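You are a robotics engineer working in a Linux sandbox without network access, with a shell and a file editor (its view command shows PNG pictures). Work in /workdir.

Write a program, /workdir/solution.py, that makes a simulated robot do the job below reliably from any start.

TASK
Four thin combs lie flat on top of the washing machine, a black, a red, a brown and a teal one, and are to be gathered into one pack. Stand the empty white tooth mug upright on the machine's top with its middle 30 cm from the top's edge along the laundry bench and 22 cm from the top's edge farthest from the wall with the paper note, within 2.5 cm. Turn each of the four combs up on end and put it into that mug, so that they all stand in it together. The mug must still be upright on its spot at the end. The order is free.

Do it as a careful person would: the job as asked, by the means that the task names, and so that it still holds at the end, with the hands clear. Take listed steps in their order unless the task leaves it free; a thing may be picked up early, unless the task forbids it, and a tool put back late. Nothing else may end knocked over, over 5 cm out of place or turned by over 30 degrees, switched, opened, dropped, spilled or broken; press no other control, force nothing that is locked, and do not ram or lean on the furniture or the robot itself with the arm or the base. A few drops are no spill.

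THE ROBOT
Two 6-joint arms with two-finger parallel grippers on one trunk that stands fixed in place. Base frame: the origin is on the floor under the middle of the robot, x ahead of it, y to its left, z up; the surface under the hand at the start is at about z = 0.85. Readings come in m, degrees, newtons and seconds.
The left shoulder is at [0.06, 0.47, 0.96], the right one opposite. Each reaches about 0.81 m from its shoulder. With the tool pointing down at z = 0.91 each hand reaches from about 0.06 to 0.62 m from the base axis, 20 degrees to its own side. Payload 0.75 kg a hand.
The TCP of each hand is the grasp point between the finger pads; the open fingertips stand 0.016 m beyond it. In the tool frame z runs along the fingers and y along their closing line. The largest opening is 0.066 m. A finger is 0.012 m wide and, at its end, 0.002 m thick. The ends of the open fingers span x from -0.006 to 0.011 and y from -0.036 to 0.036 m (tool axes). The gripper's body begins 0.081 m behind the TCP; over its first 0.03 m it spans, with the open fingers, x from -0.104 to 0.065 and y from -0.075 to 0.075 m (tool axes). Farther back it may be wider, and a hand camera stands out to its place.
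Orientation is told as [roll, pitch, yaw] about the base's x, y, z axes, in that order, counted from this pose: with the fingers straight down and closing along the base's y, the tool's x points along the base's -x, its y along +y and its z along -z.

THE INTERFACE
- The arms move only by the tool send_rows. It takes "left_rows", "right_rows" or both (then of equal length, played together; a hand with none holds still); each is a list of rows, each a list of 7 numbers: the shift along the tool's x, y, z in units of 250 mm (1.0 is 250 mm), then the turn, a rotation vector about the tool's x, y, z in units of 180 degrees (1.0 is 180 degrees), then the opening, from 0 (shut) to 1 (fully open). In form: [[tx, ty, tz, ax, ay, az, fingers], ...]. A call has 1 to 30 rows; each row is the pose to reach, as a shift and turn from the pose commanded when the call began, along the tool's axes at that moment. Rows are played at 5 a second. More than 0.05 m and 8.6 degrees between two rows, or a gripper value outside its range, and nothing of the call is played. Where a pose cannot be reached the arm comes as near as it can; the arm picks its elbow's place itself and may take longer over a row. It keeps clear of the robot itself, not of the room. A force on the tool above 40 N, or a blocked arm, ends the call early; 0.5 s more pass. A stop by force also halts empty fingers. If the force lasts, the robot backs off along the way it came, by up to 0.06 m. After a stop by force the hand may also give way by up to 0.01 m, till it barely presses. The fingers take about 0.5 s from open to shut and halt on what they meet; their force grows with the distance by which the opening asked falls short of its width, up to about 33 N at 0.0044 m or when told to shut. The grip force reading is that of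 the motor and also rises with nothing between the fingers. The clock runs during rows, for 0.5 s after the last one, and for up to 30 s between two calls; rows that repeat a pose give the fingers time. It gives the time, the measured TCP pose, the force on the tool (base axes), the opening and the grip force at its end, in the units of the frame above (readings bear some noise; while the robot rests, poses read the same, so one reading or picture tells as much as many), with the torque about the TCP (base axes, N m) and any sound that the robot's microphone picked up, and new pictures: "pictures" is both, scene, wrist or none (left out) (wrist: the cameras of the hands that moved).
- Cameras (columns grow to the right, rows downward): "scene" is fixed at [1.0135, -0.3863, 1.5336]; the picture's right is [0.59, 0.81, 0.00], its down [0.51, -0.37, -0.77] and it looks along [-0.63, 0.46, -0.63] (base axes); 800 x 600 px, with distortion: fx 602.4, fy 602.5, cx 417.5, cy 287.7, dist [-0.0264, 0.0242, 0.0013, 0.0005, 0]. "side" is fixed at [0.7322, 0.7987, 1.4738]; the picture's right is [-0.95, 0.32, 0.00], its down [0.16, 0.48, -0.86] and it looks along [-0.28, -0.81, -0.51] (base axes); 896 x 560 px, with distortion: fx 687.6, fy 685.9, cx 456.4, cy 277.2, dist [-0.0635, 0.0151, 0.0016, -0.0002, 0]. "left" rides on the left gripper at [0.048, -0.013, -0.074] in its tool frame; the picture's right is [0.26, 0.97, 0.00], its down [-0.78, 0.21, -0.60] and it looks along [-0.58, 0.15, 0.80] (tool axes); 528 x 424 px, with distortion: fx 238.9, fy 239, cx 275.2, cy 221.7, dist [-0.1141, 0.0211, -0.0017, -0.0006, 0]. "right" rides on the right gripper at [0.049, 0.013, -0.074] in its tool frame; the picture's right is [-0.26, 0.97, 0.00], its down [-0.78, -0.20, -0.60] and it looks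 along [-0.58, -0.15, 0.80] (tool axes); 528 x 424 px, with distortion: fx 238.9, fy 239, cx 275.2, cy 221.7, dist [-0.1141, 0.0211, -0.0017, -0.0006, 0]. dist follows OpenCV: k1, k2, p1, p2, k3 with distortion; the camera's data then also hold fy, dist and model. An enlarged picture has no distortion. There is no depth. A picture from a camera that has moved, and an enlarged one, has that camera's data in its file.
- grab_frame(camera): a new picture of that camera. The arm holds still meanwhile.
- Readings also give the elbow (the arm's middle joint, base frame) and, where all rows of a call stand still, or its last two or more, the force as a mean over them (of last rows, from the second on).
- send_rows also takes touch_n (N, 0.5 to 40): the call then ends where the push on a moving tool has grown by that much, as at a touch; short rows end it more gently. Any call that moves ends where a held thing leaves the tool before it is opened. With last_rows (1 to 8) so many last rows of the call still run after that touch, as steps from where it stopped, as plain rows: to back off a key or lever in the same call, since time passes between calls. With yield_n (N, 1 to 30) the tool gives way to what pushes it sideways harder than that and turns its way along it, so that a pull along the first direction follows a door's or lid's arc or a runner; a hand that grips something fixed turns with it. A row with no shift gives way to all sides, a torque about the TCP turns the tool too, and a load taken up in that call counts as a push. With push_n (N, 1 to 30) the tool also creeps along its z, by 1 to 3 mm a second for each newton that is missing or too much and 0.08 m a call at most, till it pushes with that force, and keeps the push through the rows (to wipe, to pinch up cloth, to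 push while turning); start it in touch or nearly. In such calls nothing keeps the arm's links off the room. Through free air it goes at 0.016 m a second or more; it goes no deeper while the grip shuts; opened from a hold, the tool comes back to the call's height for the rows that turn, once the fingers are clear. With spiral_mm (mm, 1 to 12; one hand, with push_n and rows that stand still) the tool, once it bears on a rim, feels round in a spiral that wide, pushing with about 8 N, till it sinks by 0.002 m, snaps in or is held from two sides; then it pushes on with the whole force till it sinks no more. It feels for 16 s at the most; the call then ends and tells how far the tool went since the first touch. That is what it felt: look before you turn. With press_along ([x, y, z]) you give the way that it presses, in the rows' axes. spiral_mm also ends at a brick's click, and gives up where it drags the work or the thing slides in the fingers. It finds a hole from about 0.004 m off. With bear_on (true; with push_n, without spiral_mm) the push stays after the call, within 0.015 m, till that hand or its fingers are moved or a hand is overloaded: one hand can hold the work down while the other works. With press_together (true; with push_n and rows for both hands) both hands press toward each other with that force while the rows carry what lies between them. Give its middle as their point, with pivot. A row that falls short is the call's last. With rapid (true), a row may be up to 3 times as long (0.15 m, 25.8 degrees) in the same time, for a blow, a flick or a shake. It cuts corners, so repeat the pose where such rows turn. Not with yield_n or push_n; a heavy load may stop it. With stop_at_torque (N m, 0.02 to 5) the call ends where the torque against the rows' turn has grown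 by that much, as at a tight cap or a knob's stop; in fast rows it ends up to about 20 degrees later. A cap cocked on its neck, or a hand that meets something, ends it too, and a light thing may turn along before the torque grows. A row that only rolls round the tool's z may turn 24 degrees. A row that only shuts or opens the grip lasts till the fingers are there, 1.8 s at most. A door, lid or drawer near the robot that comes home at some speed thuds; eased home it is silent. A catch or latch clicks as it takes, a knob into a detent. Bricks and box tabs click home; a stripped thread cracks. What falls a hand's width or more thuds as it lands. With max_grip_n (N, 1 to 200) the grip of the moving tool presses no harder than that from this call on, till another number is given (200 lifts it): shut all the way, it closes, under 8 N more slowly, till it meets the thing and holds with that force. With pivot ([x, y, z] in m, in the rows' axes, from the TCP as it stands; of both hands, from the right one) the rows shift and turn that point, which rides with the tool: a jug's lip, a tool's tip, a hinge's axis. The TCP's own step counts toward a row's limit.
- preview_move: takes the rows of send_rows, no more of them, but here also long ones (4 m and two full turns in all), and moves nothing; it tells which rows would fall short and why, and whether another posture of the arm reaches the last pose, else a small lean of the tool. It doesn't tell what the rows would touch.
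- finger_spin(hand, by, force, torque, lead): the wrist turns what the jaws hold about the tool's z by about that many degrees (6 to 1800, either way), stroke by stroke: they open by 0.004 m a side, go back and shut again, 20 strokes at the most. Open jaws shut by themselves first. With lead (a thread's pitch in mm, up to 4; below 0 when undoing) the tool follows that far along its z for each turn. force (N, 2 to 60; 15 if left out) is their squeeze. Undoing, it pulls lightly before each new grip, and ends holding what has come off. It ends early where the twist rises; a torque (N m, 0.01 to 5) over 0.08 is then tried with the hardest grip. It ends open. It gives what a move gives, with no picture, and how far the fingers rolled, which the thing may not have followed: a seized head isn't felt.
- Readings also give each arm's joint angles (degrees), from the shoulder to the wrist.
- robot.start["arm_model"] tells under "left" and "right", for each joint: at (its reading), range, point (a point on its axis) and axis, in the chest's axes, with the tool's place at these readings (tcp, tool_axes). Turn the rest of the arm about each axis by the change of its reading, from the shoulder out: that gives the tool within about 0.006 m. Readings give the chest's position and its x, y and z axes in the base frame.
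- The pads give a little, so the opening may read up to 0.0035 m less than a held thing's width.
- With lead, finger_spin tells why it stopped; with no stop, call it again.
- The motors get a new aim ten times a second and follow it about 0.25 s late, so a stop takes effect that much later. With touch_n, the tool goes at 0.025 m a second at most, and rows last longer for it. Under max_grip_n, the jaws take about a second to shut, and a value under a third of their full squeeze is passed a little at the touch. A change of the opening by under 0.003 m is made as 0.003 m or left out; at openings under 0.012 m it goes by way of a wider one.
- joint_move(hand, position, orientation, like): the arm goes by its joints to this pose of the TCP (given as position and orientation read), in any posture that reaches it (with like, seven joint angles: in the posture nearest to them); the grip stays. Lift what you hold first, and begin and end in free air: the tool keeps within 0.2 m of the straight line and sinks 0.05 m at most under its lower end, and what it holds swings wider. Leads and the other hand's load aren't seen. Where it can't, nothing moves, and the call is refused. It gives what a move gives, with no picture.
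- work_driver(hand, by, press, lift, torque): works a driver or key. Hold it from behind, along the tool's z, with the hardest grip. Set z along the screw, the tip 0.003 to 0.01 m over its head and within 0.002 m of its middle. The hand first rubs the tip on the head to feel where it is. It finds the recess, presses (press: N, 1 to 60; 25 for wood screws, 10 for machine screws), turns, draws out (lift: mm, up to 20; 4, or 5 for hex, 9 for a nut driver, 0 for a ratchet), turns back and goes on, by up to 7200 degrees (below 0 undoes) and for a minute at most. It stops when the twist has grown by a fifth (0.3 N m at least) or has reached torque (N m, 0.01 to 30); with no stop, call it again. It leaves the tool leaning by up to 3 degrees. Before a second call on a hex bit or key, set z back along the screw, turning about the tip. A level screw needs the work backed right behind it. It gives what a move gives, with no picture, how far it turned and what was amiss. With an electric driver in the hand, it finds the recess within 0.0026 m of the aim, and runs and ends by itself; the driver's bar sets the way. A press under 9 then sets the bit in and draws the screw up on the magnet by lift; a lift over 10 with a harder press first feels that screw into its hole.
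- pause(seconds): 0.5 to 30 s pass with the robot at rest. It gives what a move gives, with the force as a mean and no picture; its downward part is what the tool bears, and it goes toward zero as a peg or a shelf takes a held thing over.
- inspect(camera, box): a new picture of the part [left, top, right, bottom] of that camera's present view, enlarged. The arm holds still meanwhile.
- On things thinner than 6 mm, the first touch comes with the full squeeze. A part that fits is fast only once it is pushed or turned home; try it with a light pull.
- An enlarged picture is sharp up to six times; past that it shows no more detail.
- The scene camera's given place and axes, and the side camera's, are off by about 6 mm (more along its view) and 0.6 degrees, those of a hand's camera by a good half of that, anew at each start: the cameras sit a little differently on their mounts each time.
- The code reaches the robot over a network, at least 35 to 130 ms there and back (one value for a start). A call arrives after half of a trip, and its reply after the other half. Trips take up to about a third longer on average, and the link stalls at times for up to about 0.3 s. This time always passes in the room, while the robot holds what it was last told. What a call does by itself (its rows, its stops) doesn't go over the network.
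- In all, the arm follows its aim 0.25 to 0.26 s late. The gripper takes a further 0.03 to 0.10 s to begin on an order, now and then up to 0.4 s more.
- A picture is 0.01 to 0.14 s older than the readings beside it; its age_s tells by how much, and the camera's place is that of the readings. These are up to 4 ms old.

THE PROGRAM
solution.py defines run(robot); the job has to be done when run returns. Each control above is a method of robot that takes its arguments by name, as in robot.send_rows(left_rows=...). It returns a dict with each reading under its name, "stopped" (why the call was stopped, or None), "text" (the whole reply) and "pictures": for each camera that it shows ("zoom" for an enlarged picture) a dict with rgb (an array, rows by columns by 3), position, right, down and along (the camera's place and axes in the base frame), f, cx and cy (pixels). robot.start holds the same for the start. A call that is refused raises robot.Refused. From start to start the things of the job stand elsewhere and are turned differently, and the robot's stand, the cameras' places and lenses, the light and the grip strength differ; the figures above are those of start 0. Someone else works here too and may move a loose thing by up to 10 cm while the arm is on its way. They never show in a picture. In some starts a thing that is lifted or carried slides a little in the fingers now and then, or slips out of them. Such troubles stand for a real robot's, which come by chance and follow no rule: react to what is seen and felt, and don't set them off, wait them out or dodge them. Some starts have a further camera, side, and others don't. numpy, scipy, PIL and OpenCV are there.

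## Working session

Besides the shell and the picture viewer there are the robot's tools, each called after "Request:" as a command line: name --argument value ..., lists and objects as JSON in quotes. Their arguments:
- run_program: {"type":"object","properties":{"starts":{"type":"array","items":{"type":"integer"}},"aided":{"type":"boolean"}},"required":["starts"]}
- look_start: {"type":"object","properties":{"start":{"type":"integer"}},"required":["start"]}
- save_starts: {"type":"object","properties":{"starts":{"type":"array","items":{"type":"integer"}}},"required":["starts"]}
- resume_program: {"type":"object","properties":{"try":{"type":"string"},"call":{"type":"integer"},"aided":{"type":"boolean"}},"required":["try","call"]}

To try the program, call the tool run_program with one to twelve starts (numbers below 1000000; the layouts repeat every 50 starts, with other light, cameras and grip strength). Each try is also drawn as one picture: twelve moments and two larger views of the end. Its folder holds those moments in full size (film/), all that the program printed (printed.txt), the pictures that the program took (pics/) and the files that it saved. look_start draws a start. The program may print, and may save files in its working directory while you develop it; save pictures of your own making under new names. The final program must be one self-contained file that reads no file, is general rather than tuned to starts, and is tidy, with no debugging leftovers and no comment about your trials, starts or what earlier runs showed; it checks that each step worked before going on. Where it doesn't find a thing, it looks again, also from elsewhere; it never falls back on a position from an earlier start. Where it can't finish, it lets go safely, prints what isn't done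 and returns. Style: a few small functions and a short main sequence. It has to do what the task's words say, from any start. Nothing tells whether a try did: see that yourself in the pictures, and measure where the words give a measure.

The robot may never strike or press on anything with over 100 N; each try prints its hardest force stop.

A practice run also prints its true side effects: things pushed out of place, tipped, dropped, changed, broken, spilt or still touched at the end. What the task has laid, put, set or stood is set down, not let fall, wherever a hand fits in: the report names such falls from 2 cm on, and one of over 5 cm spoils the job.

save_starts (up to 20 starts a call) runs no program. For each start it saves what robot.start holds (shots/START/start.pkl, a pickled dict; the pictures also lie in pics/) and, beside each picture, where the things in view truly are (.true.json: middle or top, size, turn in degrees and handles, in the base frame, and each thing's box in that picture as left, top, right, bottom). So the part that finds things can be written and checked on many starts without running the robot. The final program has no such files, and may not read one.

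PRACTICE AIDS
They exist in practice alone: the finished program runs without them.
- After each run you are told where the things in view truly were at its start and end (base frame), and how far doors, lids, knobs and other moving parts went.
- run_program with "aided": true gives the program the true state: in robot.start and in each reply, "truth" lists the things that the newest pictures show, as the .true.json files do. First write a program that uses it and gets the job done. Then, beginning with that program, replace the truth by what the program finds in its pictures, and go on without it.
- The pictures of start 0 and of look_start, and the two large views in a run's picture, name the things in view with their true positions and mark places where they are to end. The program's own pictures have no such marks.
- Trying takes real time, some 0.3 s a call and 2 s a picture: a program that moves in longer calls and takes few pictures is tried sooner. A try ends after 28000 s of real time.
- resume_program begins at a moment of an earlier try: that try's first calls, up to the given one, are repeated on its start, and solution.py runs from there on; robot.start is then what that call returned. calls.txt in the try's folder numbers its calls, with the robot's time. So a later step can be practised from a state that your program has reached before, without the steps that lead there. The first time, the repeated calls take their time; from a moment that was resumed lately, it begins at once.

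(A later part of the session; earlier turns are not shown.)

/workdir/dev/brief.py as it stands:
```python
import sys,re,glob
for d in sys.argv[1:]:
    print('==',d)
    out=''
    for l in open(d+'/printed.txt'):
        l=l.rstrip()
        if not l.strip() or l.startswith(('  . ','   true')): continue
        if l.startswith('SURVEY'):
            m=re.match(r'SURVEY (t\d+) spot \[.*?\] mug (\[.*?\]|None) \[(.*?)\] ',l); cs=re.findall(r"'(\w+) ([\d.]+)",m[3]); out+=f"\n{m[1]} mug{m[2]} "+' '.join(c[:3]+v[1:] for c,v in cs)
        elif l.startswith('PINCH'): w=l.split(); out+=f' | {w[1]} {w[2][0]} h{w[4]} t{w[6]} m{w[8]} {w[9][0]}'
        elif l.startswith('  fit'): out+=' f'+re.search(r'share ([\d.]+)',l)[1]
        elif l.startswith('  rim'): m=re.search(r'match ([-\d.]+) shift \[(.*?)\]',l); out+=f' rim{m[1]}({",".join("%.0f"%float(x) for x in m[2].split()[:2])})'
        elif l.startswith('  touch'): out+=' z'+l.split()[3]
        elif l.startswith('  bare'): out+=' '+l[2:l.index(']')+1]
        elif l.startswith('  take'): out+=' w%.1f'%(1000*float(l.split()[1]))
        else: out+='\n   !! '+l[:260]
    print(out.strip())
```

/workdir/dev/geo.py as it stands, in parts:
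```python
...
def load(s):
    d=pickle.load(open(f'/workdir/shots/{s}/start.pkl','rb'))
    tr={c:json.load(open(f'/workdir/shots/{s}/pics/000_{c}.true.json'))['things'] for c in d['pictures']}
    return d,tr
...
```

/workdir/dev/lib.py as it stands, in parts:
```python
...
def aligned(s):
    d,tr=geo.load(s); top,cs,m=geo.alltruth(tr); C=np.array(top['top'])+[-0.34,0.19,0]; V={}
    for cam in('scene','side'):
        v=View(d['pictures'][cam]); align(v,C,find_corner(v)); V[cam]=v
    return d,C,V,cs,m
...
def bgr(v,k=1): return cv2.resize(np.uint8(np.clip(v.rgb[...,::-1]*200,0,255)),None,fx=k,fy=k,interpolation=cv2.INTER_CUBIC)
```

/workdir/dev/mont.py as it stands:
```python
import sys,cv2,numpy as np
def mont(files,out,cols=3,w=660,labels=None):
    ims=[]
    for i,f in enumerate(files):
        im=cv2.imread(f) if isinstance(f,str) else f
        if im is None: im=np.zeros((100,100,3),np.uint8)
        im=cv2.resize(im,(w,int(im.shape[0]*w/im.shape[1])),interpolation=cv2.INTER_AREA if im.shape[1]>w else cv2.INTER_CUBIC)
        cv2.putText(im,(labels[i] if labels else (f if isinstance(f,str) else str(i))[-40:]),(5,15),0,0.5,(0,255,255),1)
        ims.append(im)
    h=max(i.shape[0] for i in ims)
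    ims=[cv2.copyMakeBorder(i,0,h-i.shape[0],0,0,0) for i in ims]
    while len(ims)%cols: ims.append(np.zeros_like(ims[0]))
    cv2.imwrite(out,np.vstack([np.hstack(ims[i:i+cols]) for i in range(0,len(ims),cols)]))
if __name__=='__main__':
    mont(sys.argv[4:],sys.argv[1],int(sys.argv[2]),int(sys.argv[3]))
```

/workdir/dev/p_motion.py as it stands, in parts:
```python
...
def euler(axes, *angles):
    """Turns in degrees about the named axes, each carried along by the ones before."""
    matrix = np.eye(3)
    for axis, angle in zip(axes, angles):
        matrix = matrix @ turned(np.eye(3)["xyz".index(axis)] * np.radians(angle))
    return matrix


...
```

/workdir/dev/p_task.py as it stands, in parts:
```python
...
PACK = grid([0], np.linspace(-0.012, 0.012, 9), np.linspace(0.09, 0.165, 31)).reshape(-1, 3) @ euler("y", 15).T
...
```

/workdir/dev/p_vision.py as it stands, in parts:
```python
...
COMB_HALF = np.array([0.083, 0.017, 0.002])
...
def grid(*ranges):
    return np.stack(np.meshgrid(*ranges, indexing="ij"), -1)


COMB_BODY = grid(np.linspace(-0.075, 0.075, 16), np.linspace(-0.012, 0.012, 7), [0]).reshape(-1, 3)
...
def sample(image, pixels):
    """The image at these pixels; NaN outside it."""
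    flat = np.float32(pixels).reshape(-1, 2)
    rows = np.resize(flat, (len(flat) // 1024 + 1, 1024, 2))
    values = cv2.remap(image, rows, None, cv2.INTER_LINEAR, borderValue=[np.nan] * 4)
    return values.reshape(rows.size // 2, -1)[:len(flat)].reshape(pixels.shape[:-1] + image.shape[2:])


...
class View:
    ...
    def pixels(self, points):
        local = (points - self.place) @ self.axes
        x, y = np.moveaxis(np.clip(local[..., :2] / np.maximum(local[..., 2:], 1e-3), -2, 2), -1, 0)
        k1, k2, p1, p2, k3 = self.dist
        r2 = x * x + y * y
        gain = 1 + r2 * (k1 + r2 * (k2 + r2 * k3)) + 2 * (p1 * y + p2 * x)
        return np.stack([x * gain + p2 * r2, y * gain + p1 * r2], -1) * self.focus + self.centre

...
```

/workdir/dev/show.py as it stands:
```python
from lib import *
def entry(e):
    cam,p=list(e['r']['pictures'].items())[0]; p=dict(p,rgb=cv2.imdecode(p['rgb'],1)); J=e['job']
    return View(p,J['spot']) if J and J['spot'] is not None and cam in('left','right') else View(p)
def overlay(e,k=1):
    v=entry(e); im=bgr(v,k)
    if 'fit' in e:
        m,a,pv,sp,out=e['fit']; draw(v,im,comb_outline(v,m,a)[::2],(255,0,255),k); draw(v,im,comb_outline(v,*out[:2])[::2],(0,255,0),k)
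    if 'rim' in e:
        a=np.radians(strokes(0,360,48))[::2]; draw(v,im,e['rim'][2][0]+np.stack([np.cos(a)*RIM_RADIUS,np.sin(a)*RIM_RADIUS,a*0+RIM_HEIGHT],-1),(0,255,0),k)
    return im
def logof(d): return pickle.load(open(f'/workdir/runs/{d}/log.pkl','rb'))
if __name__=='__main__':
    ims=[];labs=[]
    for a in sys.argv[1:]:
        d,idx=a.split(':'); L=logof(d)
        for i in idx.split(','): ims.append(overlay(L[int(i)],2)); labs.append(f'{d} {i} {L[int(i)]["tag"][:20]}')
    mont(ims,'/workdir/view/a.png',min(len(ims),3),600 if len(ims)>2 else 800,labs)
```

```bash
cd /workdir/dev; grep -n "bare" ../runs/011_start3/printed.txt ../runs/011_start7/printed.txt ../runs/011_start8/printed.txt ../runs/011_start9/printed.txt | cut -c1-120; grep -n "not seen in" -B4 ../runs/011_start{3,7,26}/printed.txt | cut -c1-200; sed -i 's/RIM_RADIUS/MUG_RADIUS/g' show.py
```

```text
../runs/011_start3/printed.txt:270:  bare [ 3. 20.] pic 68
../runs/011_start3/printed.txt:273:  bare [3. 3.] pic 69
../runs/011_start3/printed.txt:284:  bare [ 3. 20.] pic 72
../runs/011_start3/printed.txt:287:  bare [ 3. 20.] pic 73
../runs/011_start3/printed.txt:334:  bare [3. 3.] pic 83
../runs/011_start3/printed.txt:337:  bare [3. 3.] pic 84
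../runs/011_start3/printed.txt:348:  bare [ 3. 20.] pic 87
../runs/011_start3/printed.txt:351:  bare [3. 3.] pic 88
../runs/011_start7/printed.txt:167:  bare [ 3. 20.] pic 44
../runs/011_start7/printed.txt:170:  bare [ 3. 20.] pic 45
../runs/011_start7/printed.txt:181:  bare [ 3. 20.] pic 48
../runs/011_start7/printed.txt:184:  bare [ 3. 20.] pic 49
../runs/011_start7/printed.txt:198:  bare [ 3. 20.] pic 52
../runs/011_start7/printed.txt:201:  bare [ 3. 20.] pic 53
../runs/011_start7/printed.txt:252:  bare [18. 20.] pic 64
../runs/011_start7/printed.txt:255:  bare [18. 20.] pic 65
../runs/011_start7/printed.txt:335:  bare [ 3. 20.] pic 83
../runs/011_start7/printed.txt:338:  bare [ 3. 20.] pic 84
../runs/011_start8/printed.txt:119:  bare [20.  3.] pic 30
../runs/011_start8/printed.txt:132:  bare [20.  3.] pic 34
../runs/011_start8/printed.txt:157:  bare [ 3. 20.] pic 40
../runs/011_start8/printed.txt:191:  bare [ 3. 20.] pic 48
../runs/011_start8/printed.txt:194:  bare [ 3. 20.] pic 49
../runs/011_start8/printed.txt:205:  bare [ 3. 20.] pic 52
../runs/011_start8/printed.txt:208:  bare [ 3. 20.] pic 53
../runs/011_start9/printed.txt:100:  bare [ 3. 20.] pic 27
../runs/011_start3/printed.txt-201-  . stand_comb r t437 [ 0.514 -0.056  1.106] e [ 1.9 -1.   6.4] [ 0.8 -0.5 -0.4] F [-3.6, -3.1, 2.0] w 0.0327 sl 27
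../runs/011_start3/printed.txt-202-  . stand_comb r t439 [ 0.519 -0.053  1.052] e [ 0.7 -1.5 -1. ] [ 0.3  0.3 -0.4] F [1.9, 0.6, 6.0] w 0.0327 sl 25
../runs/011_start3/printed.txt-203-  . stand_comb r t441 [ 0.525 -0.05   1.004] e [-0.9 -1.3 -1.3] [ 0.3  0.1 -0.2] F [-0.6, 1.7, 4.6] w 0.0327 sl 23
../runs/011_start3/printed.txt-204-  . stand_comb r t444 [ 0.481 -0.074  1.041] e [ 1.6 -2.2 -2. ] [ 0.   0.1 -0.5] F [12.6, 12.4, -0.3] w 0.0455 sl 25
../runs/011_start3/printed.txt:205:Looking again, as the brown comb is not seen in the mug.
--
../runs/011_start7/printed.txt-99-  . stand_comb r t217 [ 0.527 -0.07   1.097] e [-0.1 -0.9 -0.6] [ 0.  -0.3 -0.1] F [0.9, 3.3, 6.4] w 0.033 sl 24
../runs/011_start7/printed.txt-100-  . stand_comb r t218 [ 0.533 -0.067  1.05 ] e [-0.4 -0.9 -0.3] [ 0.1  0.3 -0.3] F [-1.6, 0.9, 5.0] w 0.033 sl 21
../runs/011_start7/printed.txt-101-  . stand_comb r t220 [ 0.541 -0.062  1.004] e [0.3 0.5 1. ] [ 0.3  0.1 -0.4] F [-11.5, -12.0, 0.2] w 0.033 sl 19
../runs/011_start7/printed.txt-102-  . stand_comb r t224 [ 0.498 -0.086  1.044] e [ 1.1 -2.5  0.4] [-0.2 -0.1 -0.1] F [13.9, 13.4, -0.3] w 0.046 sl 21
../runs/011_start7/printed.txt:103:Looking again, as the teal comb is not seen in the mug.
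--
../runs/011_start26/printed.txt-57-  . stand_comb l t129 [0.568 0.056 1.099] e [-0.4  0.3 -0.6] [-0.2  0.1  0.3] F [3.4, -3.0, 6.7] w 0.0329 sl 28
../runs/011_start26/printed.txt-58-  . stand_comb l t131 [0.575 0.052 1.052] e [-1.1 -0.1  0. ] [0.  0.3 0.1] F [2.9, -4.4, 7.2] w 0.0329 sl 27
../runs/011_start26/printed.txt-59-  . stand_comb l t132 [0.583 0.049 1.007] e [ 0.1 -0.2  3. ] [-0.3 -0.3 -0.2] F [-9.0, 6.7, 1.5] w 0.0329 sl 26
../runs/011_start26/printed.txt-60-  . stand_comb l t136 [0.538 0.07  1.047] e [0.7 0.7 0.3] [-0.  -0.1  0.3] F [16.6, -14.8, 1.0] w 0.0459 sl 26
../runs/011_start26/printed.txt:61:Looking again, as the black comb is not seen in the mug.
```

```bash
cd /workdir/dev; python show.py 011_start3:69,84 011_start7:45 011_start8:30,40,49
```

```text
(no output)
```

View /workdir/view/a.png

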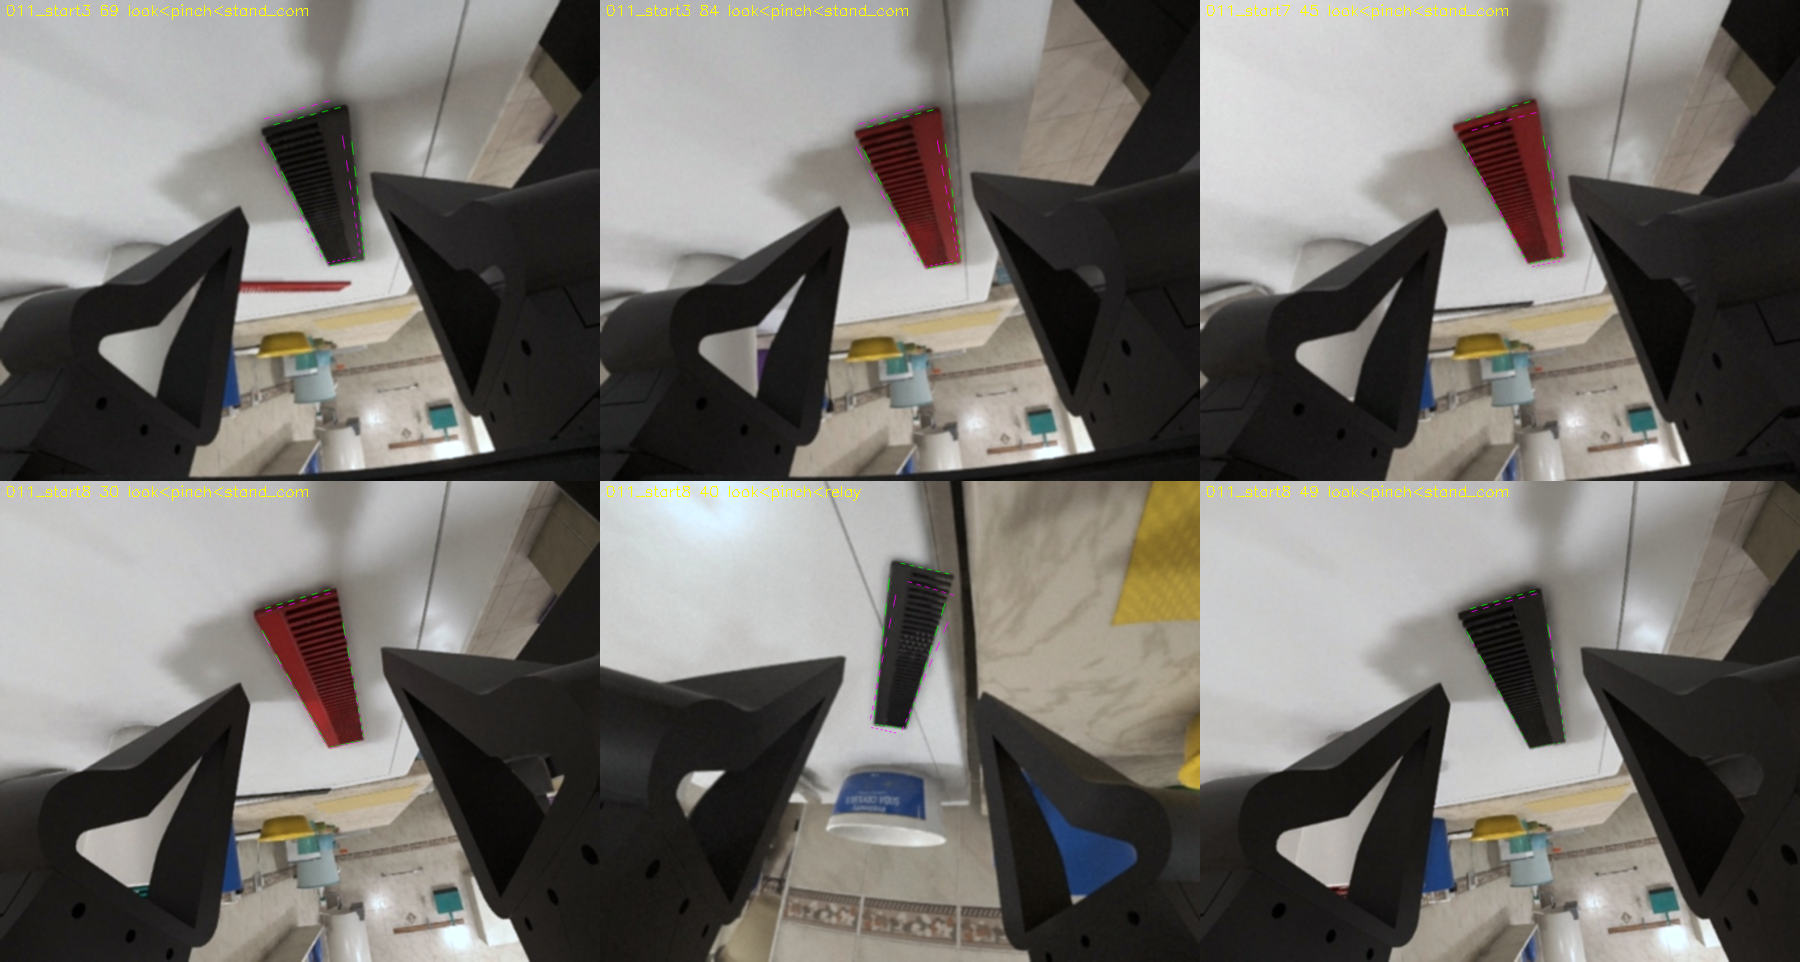

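```bash
cd /workdir/dev; cat > t_bare.py <<'E'
from show import *
import glob
rows=[]
for d in sorted(glob.glob('/workdir/runs/01*')+glob.glob('/workdir/runs/009*')):
    d=d.split('/')[-1]; L=logof(d)
    for i,e in enumerate(L):
        if 'fit' in e and 'pinch' in e['tag'] and e['fit'][4][2]>0.8:
            v=entry(e); m,a,_=e['fit'][4]
            across=COMB_HALF[1]+np.arange(0.003,0.0195,0.001)
            strips=[grid(-0.055+np.linspace(-0.01,0.01,11),side*across,[-0.002])[:,:,0] for side in(1,-1)]
            w=sample(v.white,v.pixels(m+strips@a.T))
            body=sample(v.white,v.pixels(m+COMB_BODY@a.T))
            for s in (0,1): rows.append((np.nanmin(w[s]),d,i,s,np.nanmin(w[s],0),np.nanmedian(body)))
rows.sort(key=lambda r:r[0])
np.set_printoptions(precision=2)
for r in rows[:30]: print(r[1][4:],r[2],r[3],r[4][:12],'%.2f'%r[5])
print(len(rows),'body max',max(r[5] for r in rows))
E
python t_bare.py
```

```text
start8 40 0 [0.42 0.41 0.4  0.39 0.39 0.39 0.38 0.32 0.23 0.14 0.1  0.11] 0.15
start7 64 0 [0.75 0.78 0.81 0.86 0.9  0.93 0.95 0.96 0.96 0.93 0.88 0.82] 0.15
start4 12 0 [0.29 0.27 0.27 0.28 0.28 0.28 0.28 0.28 0.27 0.28 0.28 0.28] 0.14
start4 11 0 [0.34 0.32 0.31 0.31 0.31 0.31 0.29 0.28 0.29 0.28 0.29 0.3 ] 0.13
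start12 18 0 [0.33 0.32 0.32 0.32 0.31 0.31 0.31 0.3  0.3  0.3  0.3  0.3 ] 0.14
start7 65 0 [0.73 0.79 0.84 0.88 0.91 0.91 0.92 0.93 0.92 0.91 0.89 0.83] 0.13
start3 84 0 [0.41 0.46 0.39 0.41 0.53 0.56 0.57 0.56 0.56 0.57 0.57 0.57] 0.15
start3 88 0 [0.42 0.46 0.39 0.43 0.55 0.57 0.58 0.57 0.57 0.57 0.57 0.57] 0.15
start8 48 0 [0.4  0.48 0.55 0.6  0.63 0.65 0.65 0.66 0.67 0.68 0.68 0.68] 0.11
start3 69 0 [0.4  0.45 0.5  0.55 0.57 0.59 0.61 0.61 0.6  0.61 0.63 0.63] 0.15
start3 73 0 [0.41 0.45 0.5  0.54 0.57 0.59 0.6  0.61 0.6  0.6  0.61 0.62] 0.15
start3 83 0 [0.42 0.44 0.42 0.48 0.58 0.63 0.63 0.63 0.63 0.63 0.63 0.63] 0.14
start3 87 0 [0.44 0.45 0.42 0.46 0.57 0.61 0.62 0.63 0.63 0.63 0.63 0.63] 0.15
start8 53 0 [0.44 0.49 0.53 0.57 0.59 0.6  0.61 0.62 0.62 0.63 0.62 0.64] 0.13
start2 34 0 [0.44 0.48 0.53 0.56 0.58 0.6  0.61 0.62 0.61 0.62 0.63 0.64] 0.13
start2 45 0 [0.45 0.49 0.53 0.56 0.58 0.59 0.6  0.61 0.61 0.61 0.61 0.62] 0.13
start8 49 0 [0.45 0.5  0.54 0.57 0.59 0.61 0.62 0.62 0.63 0.63 0.64 0.64] 0.13
start7 45 0 [0.46 0.51 0.56 0.59 0.62 0.63 0.65 0.66 0.66 0.67 0.67 0.66] 0.13
start7 53 0 [0.46 0.5  0.54 0.58 0.61 0.62 0.62 0.63 0.63 0.62 0.63 0.63] 0.16
start3 84 1 [0.46 0.48 0.51 0.53 0.54 0.56 0.57 0.58 0.58 0.59 0.59 0.6 ] 0.15
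start7 49 0 [0.46 0.51 0.56 0.6  0.62 0.63 0.64 0.65 0.65 0.65 0.66 0.66] 0.13
start3 72 0 [0.46 0.5  0.55 0.59 0.62 0.64 0.65 0.65 0.66 0.66 0.66 0.66] 0.15
start7 84 0 [0.47 0.51 0.54 0.58 0.61 0.63 0.64 0.64 0.64 0.63 0.65 0.64] 0.12
start3 68 0 [0.47 0.52 0.55 0.59 0.62 0.64 0.65 0.66 0.66 0.65 0.66 0.65] 0.15
start2 44 0 [0.48 0.52 0.56 0.61 0.63 0.64 0.64 0.64 0.64 0.65 0.66 0.66] 0.13
start8 52 0 [0.48 0.51 0.56 0.6  0.63 0.65 0.66 0.67 0.68 0.68 0.68 0.69] 0.13
start9 27 0 [0.48 0.57 0.65 0.66 0.72 0.78 0.93 0.99 1.   1.01 1.02 1.02] 0.13
start8 34 1 [0.48 0.52 0.56 0.59 0.62 0.64 0.65 0.65 0.66 0.67 0.67 0.67] 0.14
start3 88 1 [0.49 0.5  0.53 0.55 0.56 0.56 0.57 0.57 0.58 0.59 0.59 0.59] 0.15
start7 83 0 [0.49 0.54 0.59 0.63 0.66 0.67 0.68 0.68 0.67 0.67 0.67 0.67] 0.11
386 body max 0.32132357
```

```bash
cd /workdir/dev; python - <<'E'
from show import *
import glob
ims=[];labs=[]
for d in ('011_start3','011_start7','011_start26','011_start8'):
    L=logof(d)
    idx=[i for i,e in enumerate(L) if e['tag'].startswith('look<stand_comb') and 'rim' not in e and 'fit' not in e]
    for i in idx[:3]:
        e=L[i]; v=entry(e); J=e['job']; im=bgr(v,2)
        P=J['mug']+PACK@euler('z',J['heading']).T+J['bias']
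        for u in v.pixels(P)[::4]: cv2.circle(im,tuple(np.int32(u*2)),1,(0,255,0),-1)
        ims.append(im[100:700,200:900]); labs.append(f'{d} {i}')
mont(ims,'/workdir/view/b.png',4,450,labs)
E
```

```text
(no output)
```

View /workdir/view/b.png

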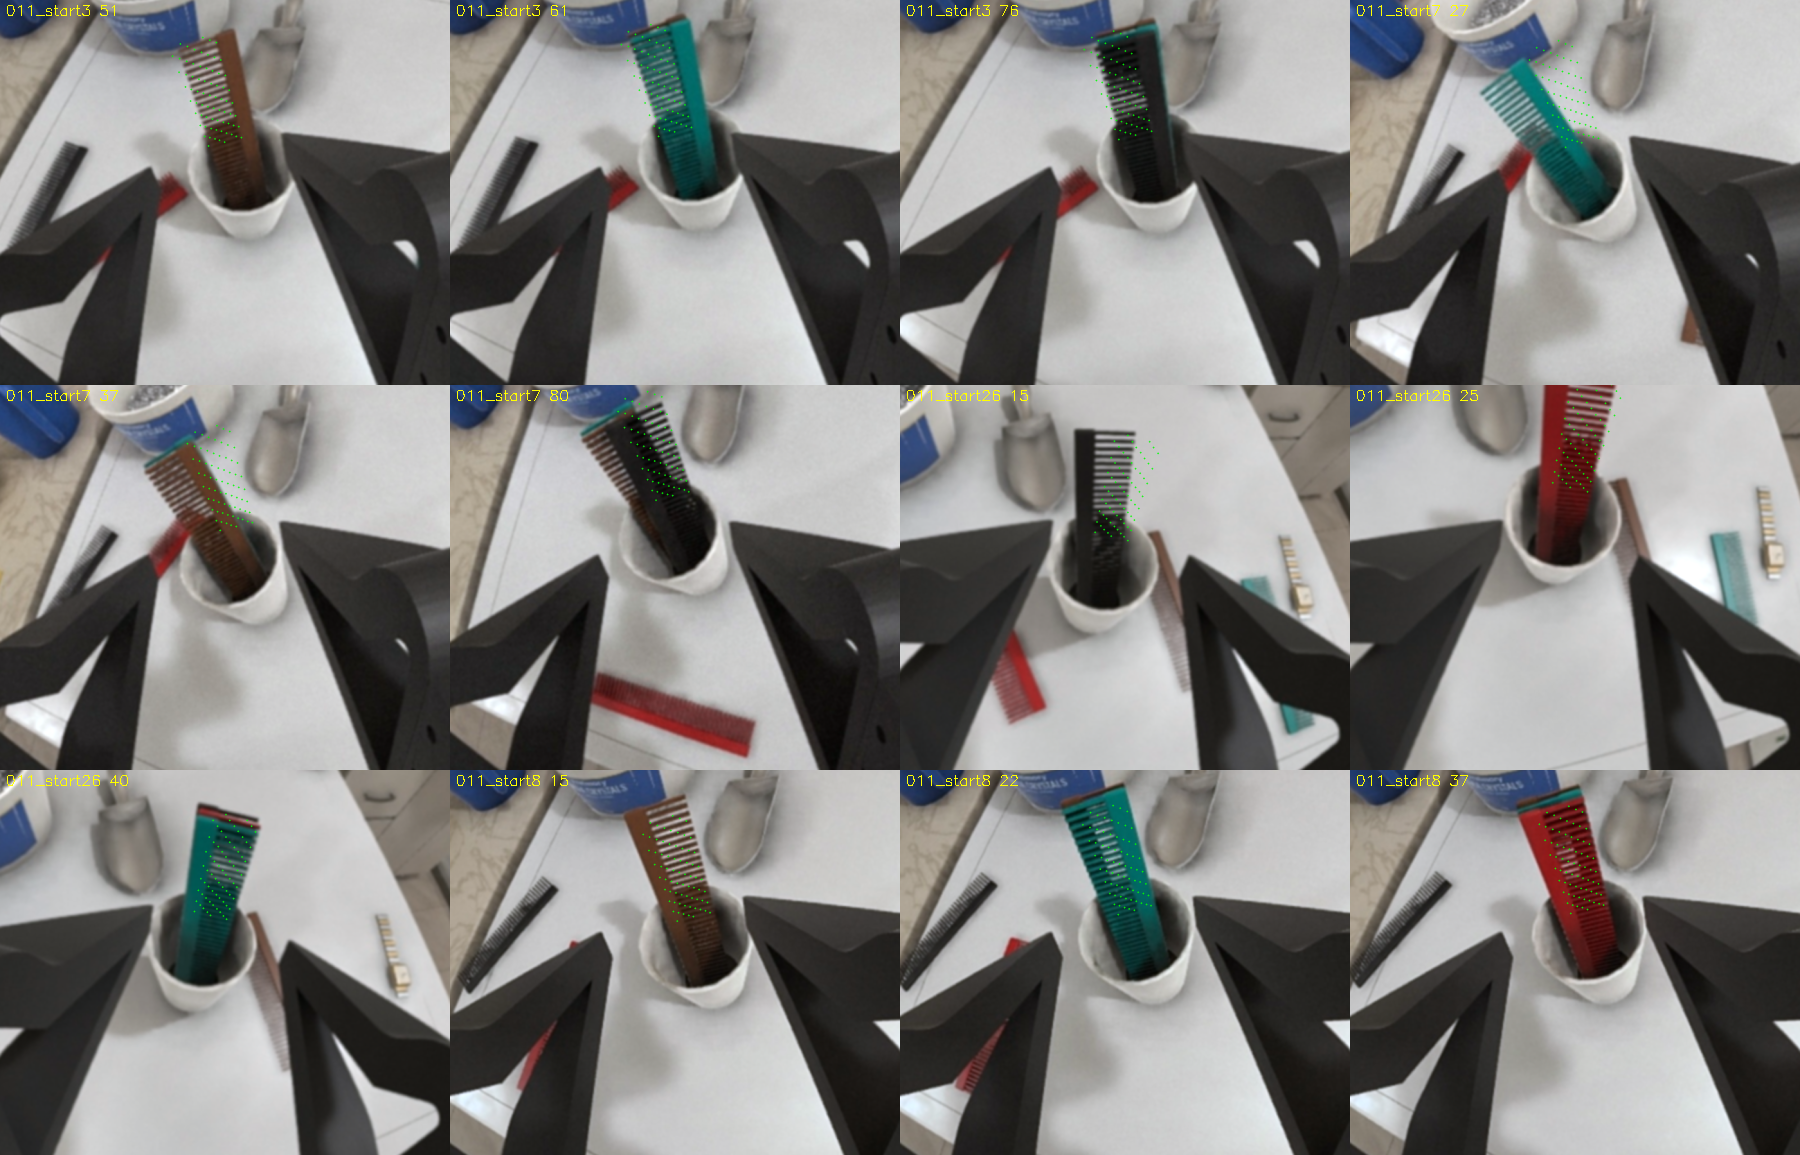

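```bash
cd /workdir/dev; python show.py 010_start4:11,12 011_start12:18 011_start7:64; grep -n "pic 1[12]$" -A3 ../runs/010_start4/printed.txt | cut -c1-200 | head -20; python brief.py ../runs/011_start12 | cut -c1-250
```

```text
62:  fit pinch<stand_comb share 1.00 shift [-6.7  8.8 -2.4] rot [ 1.1  1.3 -1.6] pic 11
63-  . pinch<stand_comb l t117 [0.496 0.33  0.91 ] e [ 3.9 -2.9  4.7] [-0.4 -1.1 -0.3] F [-14.4, 3.4, 0.8] w 0.0515 sl 28
64:  fit pinch<stand_comb share 1.00 shift [-1.5  0.6 -1.3] rot [-0.   0.  -0.1] pic 12
65-  . pinch<stand_comb l t118 [0.506 0.33  0.888] e [-0.7 -0.5 -1. ] [-0.4  0.1  0.2] F [-12.9, 3.7, 1.5] w 0.0515 sl 26
66-  . touch_down<pinch<stand_comb l t119 [0.505 0.333 0.875] e [-2.5  3.4 -2.7] [0.2 0.6 0.7] F [3.4, -1.7, 7.2] w 0.0515 sl 24
67-  . touch_down<pinch<stand_comb l t120 [0.509 0.332 0.875] e [ 1.6  1.8 -0.3] [-0.2  0.1  0.4] F [-11.7, 3.8, 2.9] w 0.0515 sl 24
== ../runs/011_start12
t6 mug[-184.  -12.] bla.73 red.95 bro.97 tea.99 rim1.00(8,12) rim0.74(3,-6) w2.1 z-0.3
t45 mug[  9. -17.] bla.73 red.95 bro.97 tea.99 rim0.84(-8,-8) rim0.46(3,-6) w4.4 z+1.1
t80 mug[-1.  4.] bla.73 red.95 bro.97 tea.99 rim0.89(4,8) | red l h3 t30 m31 d f1.00 f1.00 z+3.7 w32.8 f0.93 rim0.65(-0,0)
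t148 mug[0. 5.] bla.73 bro.97 tea.99 | black l h351 t20 m30 d f0.96 bare [ 3. 20.] f0.48
   !! Looking again, as the black comb is not where it was seen.
t165 mug[1. 4.] bla.85 bro.97 tea.99 | black l h351 t20 m30 d f1.00 f1.00 z+3.5 w33.0 f0.93 rim0.63(3,2)
t220 mug[2. 3.] bro.97 tea.99 | brown r h0 t30 m19 r f1.00 f0.98 z-2.7 w32.8 z+9.7
t263 mug[2. 3.] bro.99 tea.99 | brown l h270 t30 m31 d f1.00 f1.00 z+3.2 w32.8 f0.87 rim0.63(-3,0)
t319 mug[2. 3.] tea.99 | teal r h0 t30 m19 r f1.00 f1.00 z-1.3 w33.0 z+9.6
t362 mug[2. 3.] tea.99 | teal l h270 t30 m31 d f1.00 f1.00 z+3.1 w33.0 f0.94 rim0.69(-3,0)
t417 mug[2. 4.] 
   !! The four combs stand in the mug on its spot.
```

View /workdir/view/a.png

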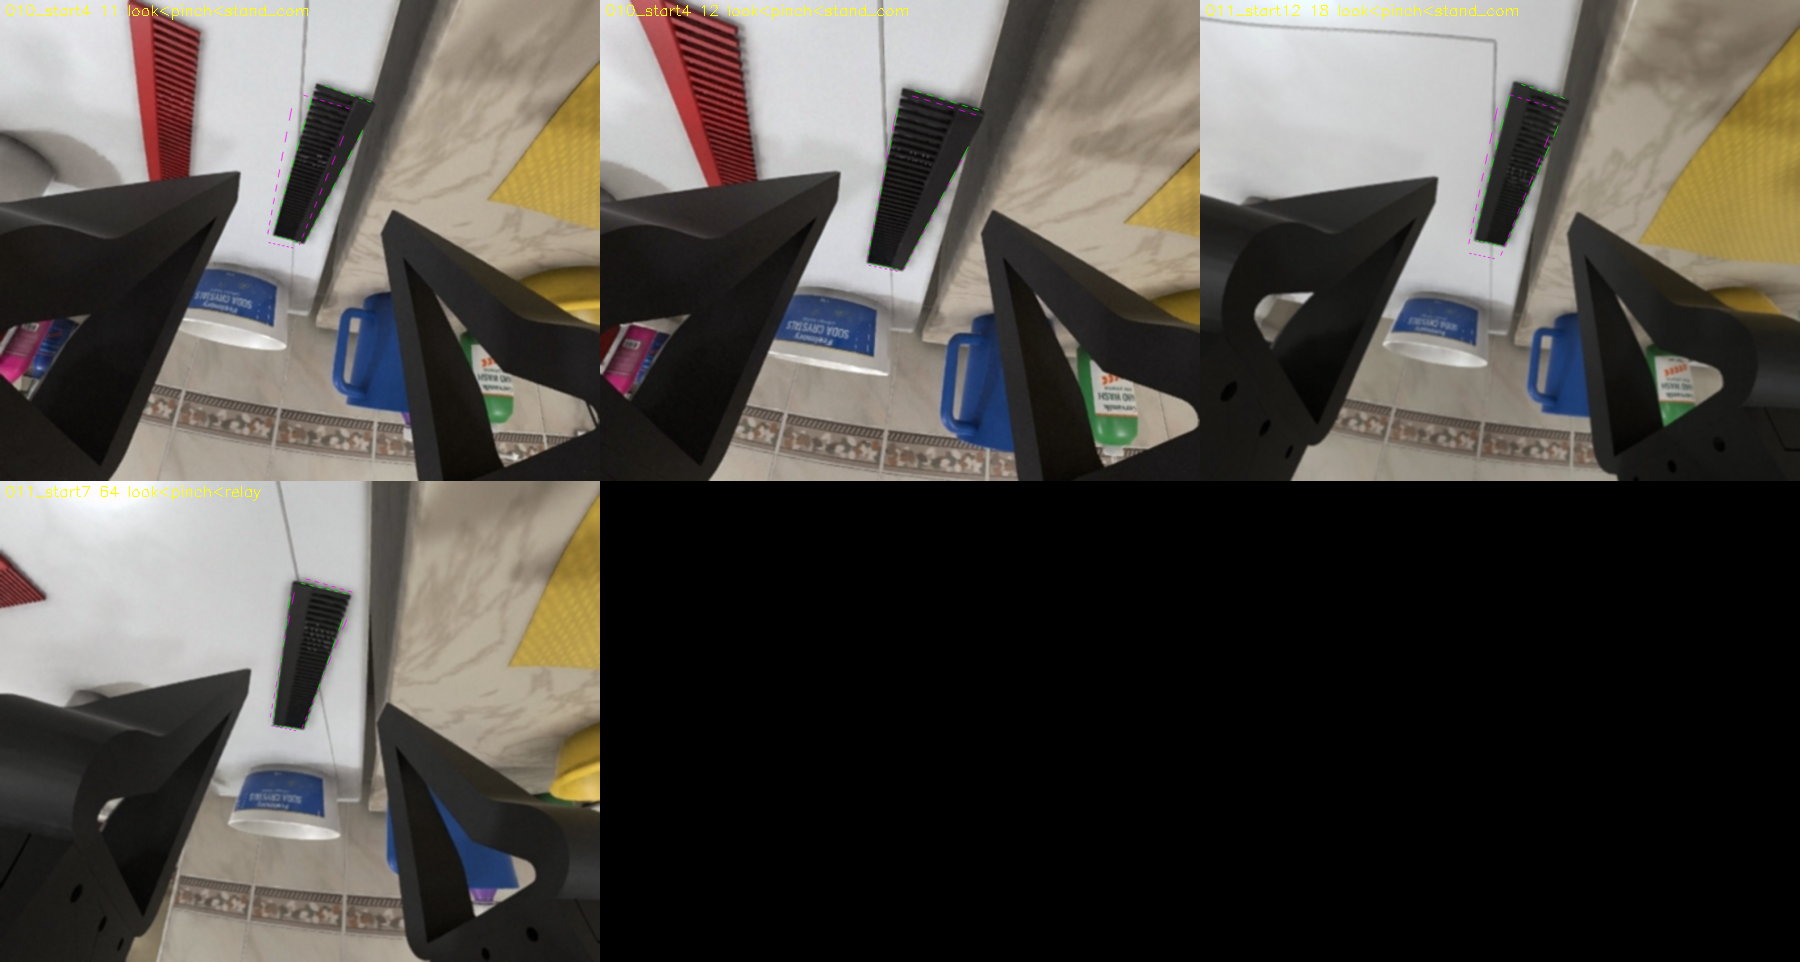

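```bash
cd /workdir/dev; python - <<'E'
from lib import *
d,tr=geo.load(4)
import json
print(type(tr), tr.keys() if hasattr(tr,'keys') else len(tr))
for cam in tr:
    for t in (tr[cam] if isinstance(tr[cam],list) else tr[cam].get('things',[])):
        if cam=='scene' or 'bench' in t['name']: print(cam,{k:v for k,v in t.items() if k!='box'})
E
cat geo.py; sed -n 62,75p ../runs/010_start4/printed.txt | cut -c1-180
```

```text
<class 'dict'> dict_keys(['scene', 'right', 'left', 'side'])
scene {'name': 'tooth mug', 'centre': [0.395, 0.062, 0.899], 'size': [0.074, 0.07, 0.098], 'yaw': -91.0, 'tilt': 0, 'foot_top_z': [0.85, 0.948]}
scene {'name': 'washing machine top', 'top': [0.7, 0.16, 0.85], 'size': [0.32, 0.44], 'yaw': -90.0}
scene {'name': 'comb', 'centre': [0.57, -0.116, 0.852], 'size': [0.166, 0.034, 0.004], 'yaw': 3.0, 'tilt': 0, 'foot_top_z': [0.85, 0.854]}
scene {'name': 'comb', 'centre': [0.534, -0.05, 0.852], 'size': [0.166, 0.034, 0.004], 'yaw': 0.0, 'tilt': 0, 'foot_top_z': [0.85, 0.854]}
scene {'name': 'comb', 'centre': [0.539, 0.216, 0.852], 'size': [0.166, 0.034, 0.004], 'yaw': 161.0, 'tilt': 0, 'foot_top_z': [0.85, 0.854]}
scene {'name': 'comb', 'centre': [0.569, 0.32, 0.852], 'size': [0.166, 0.034, 0.004], 'yaw': -10.0, 'tilt': 0, 'foot_top_z': [0.85, 0.854]}
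scene {'name': 'wristwatch', 'centre': [0.567, -0.187, 0.855], 'size': [0.104, 0.022, 0.01], 'yaw': 170.0, 'tilt': 0, 'foot_top_z': [0.85, 0.86]}
import numpy as np, cv2, json, pickle, glob
from scipy.spatial.transform import Rotation as Rot
from scipy.optimize import least_squares
R0=np.diag([-1.,1,-1])
def camR(p): 
    R=np.array([p['right'],p['down'],p['along']],float).T
    u,_,vt=np.linalg.svd(R); return u@vt
def Kof(p): return np.array([[p['f'],0,p['cx']],[0,p.get('fy',p['f']),p['cy']],[0,0,1.]])
def project(p,X,R=None,c=None):
    R=camR(p) if R is None else R; c=np.array(p['position']) if c is None else c
    Y=(np.asarray(X,float)-c)@R
    x=Y[...,0]/Y[...,2]; y=Y[...,1]/Y[...,2]
    k1,k2,p1,p2,k3=p.get('dist',np.zeros(5)); r=x*x+y*y; g=1+r*(k1+r*(k2+r*k3))
    return np.stack([p['f']*(x*g+2*p1*x*y+p2*(r+2*x*x))+p['cx'],p.get('fy',p['f'])*(y*g+p1*(r+2*y*y)+2*p2*x*y)+p['cy']],-1)
def rays(p,uv,R=None):
    R=camR(p) if R is None else R
    n=cv2.undistortPointsIter(np.asarray(uv,float).reshape(-1,1,2),Kof(p),np.array(p.get('dist',np.zeros(5)),float),None,None,(3,30,1e-9)).reshape(-1,2)
    return np.c_[n,np.ones(len(n))]@R.T
def onplane(p,uv,z,R=None,c=None):
    c=np.array(p['position']) if c is None else c
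    d=rays(p,uv,R); return c+d*((z-c[2])/d[:,2])[:,None]
def toolR(o): return Rot.from_euler('xyz',o,degrees=True).as_matrix()@R0
def corners(t):
    c=np.array(t['centre']); s=np.array(t['size'])/2; R=Rot.from_euler('z',t['yaw'],degrees=True).as_matrix()
    return np.array([c+R@(s*[a,b,d]) for a in(-1,1) for b in(-1,1) for d in(-1,1)])
def load(s):
    d=pickle.load(open(f'/workdir/shots/{s}/start.pkl','rb'))
    tr={c:json.load(open(f'/workdir/shots/{s}/pics/000_{c}.true.json'))['things'] for c in d['pictures']}
    return d,tr
def alltruth(tr):
    th={}
    for l in tr.values():
        for t in l: th[(t['name'],tuple(t.get('centre',t.get('top'))))]=t
    top=[t for t in th.values() if t['name']=='washing machine top'][0]
    cs=sorted([t for t in th.values() if t['name']=='comb'],key=lambda t:t['centre'][1])
    m=[t for t in th.values() if t['name']=='tooth mug'][0]
    return top,cs,m
  fit pinch<stand_comb share 1.00 shift [-6.7  8.8 -2.4] rot [ 1.1  1.3 -1.6] pic 11
  . pinch<stand_comb l t117 [0.496 0.33  0.91 ] e [ 3.9 -2.9  4.7] [-0.4 -1.1 -0.3] F [-14.4, 3.4, 0.8] w 0.0515 sl 28
  fit pinch<stand_comb share 1.00 shift [-1.5  0.6 -1.3] rot [-0.   0.  -0.1] pic 12
  . pinch<stand_comb l t118 [0.506 0.33  0.888] e [-0.7 -0.5 -1. ] [-0.4  0.1  0.2] F [-12.9, 3.7, 1.5] w 0.0515 sl 26
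  . touch_down<pinch<stand_comb l t119 [0.505 0.333 0.875] e [-2.5  3.4 -2.7] [0.2 0.6 0.7] F [3.4, -1.7, 7.2] w 0.0515 sl 24
  . touch_down<pinch<stand_comb l t120 [0.509 0.332 0.875] e [ 1.6  1.8 -0.3] [-0.2  0.1  0.4] F [-11.7, 3.8, 2.9] w 0.0515 sl 24
  . touch_down<pinch<stand_comb l t121 [0.504 0.334 0.868] e [-2.9  4.  -4.5] [0.1 0.7 0.5] F [4.7, -0.5, 5.8] w 0.0515 sl 24
  . touch_down<pinch<stand_comb l t122 [0.508 0.334 0.87 ] e [ 1.3  3.7 -0.7] [0.1 0.2 0.7] F [-13.7, 5.6, 1.8] w 0.0515 sl 23
  . touch_down<pinch<stand_comb l t123 [0.506 0.335 0.867] e [-1.1  4.6 -2.3] [0.2 0.5 0.8] F [1.1, 0.2, 8.7] w 0.0515 sl 23
  . touch_down<pinch<stand_comb l t124 [0.508 0.332 0.866] e [ 1.2  1.7 -0.4] [-0.2 -0.   0. ] F [-12.9, 5.1, 2.0] w 0.0515 sl 23
  . touch_down<pinch<stand_comb l t125 [0.509 0.332 0.866] e [1.7 2.1 1.3] [-0.5 -0.4  1. ] F [4.1, 0.9, 8.2] w 0.0515 sl 22
  . touch_down<pinch<stand_comb l t126 [0.509 0.332 0.866] e [1.6 2.1 3.3] [-0.5 -0.4  1. ] F [1.2, 0.3, 8.1] w 0.0515 sl 22
  . touch_down<pinch<stand_comb l t127 [0.509 0.332 0.866] e [1.5 2.2 1.3] [-0.1 -0.1  0.6] F [-12.1, 4.8, -0.2] w 0.0515 sl 22
  take 0.0328 30.1
```

View /workdir/start0/pics/000_scene.png

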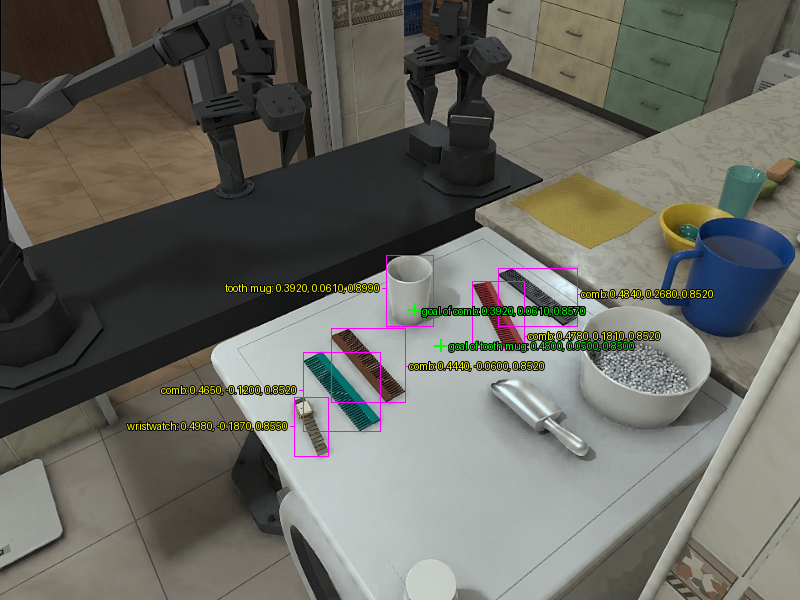

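```bash
cd /workdir/dev; python - <<'E'
from lib import *
d,C,V,cs,m=aligned(4)
print(C)
ims=[];labs=[]
for cam,v in V.items():
    for z in (0.85,0.87,0.89):
        xs=np.arange(C[0]-0.08,C[0]+0.3,0.0007); ys=np.arange(C[1]+0.25,C[1]-0.06,-0.0007)
        im=np.nan_to_num(sample(v.rgb,v.pixels(grid(xs,ys,[z])[:,:,0])))
        im=np.uint8(np.clip(im[...,::-1]*220,0,255)).copy()
        for k in range(0,25,5):
            j=int((0.25-k*0.01)/0.0007); cv2.line(im,(j,0),(j,im.shape[0]),(0,255,0),1)
        for k in range(0,30,10):
            i=int((0.08+k*0.01)/0.0007); cv2.line(im,(0,i),(im.shape[1],i),(0,255,0),1)
        ims.append(im); labs.append(f'{cam} {z}')
mont(ims,'/workdir/view/a.png',3,443,labs)
E
```

```text
[0.36 0.35 0.85]
```

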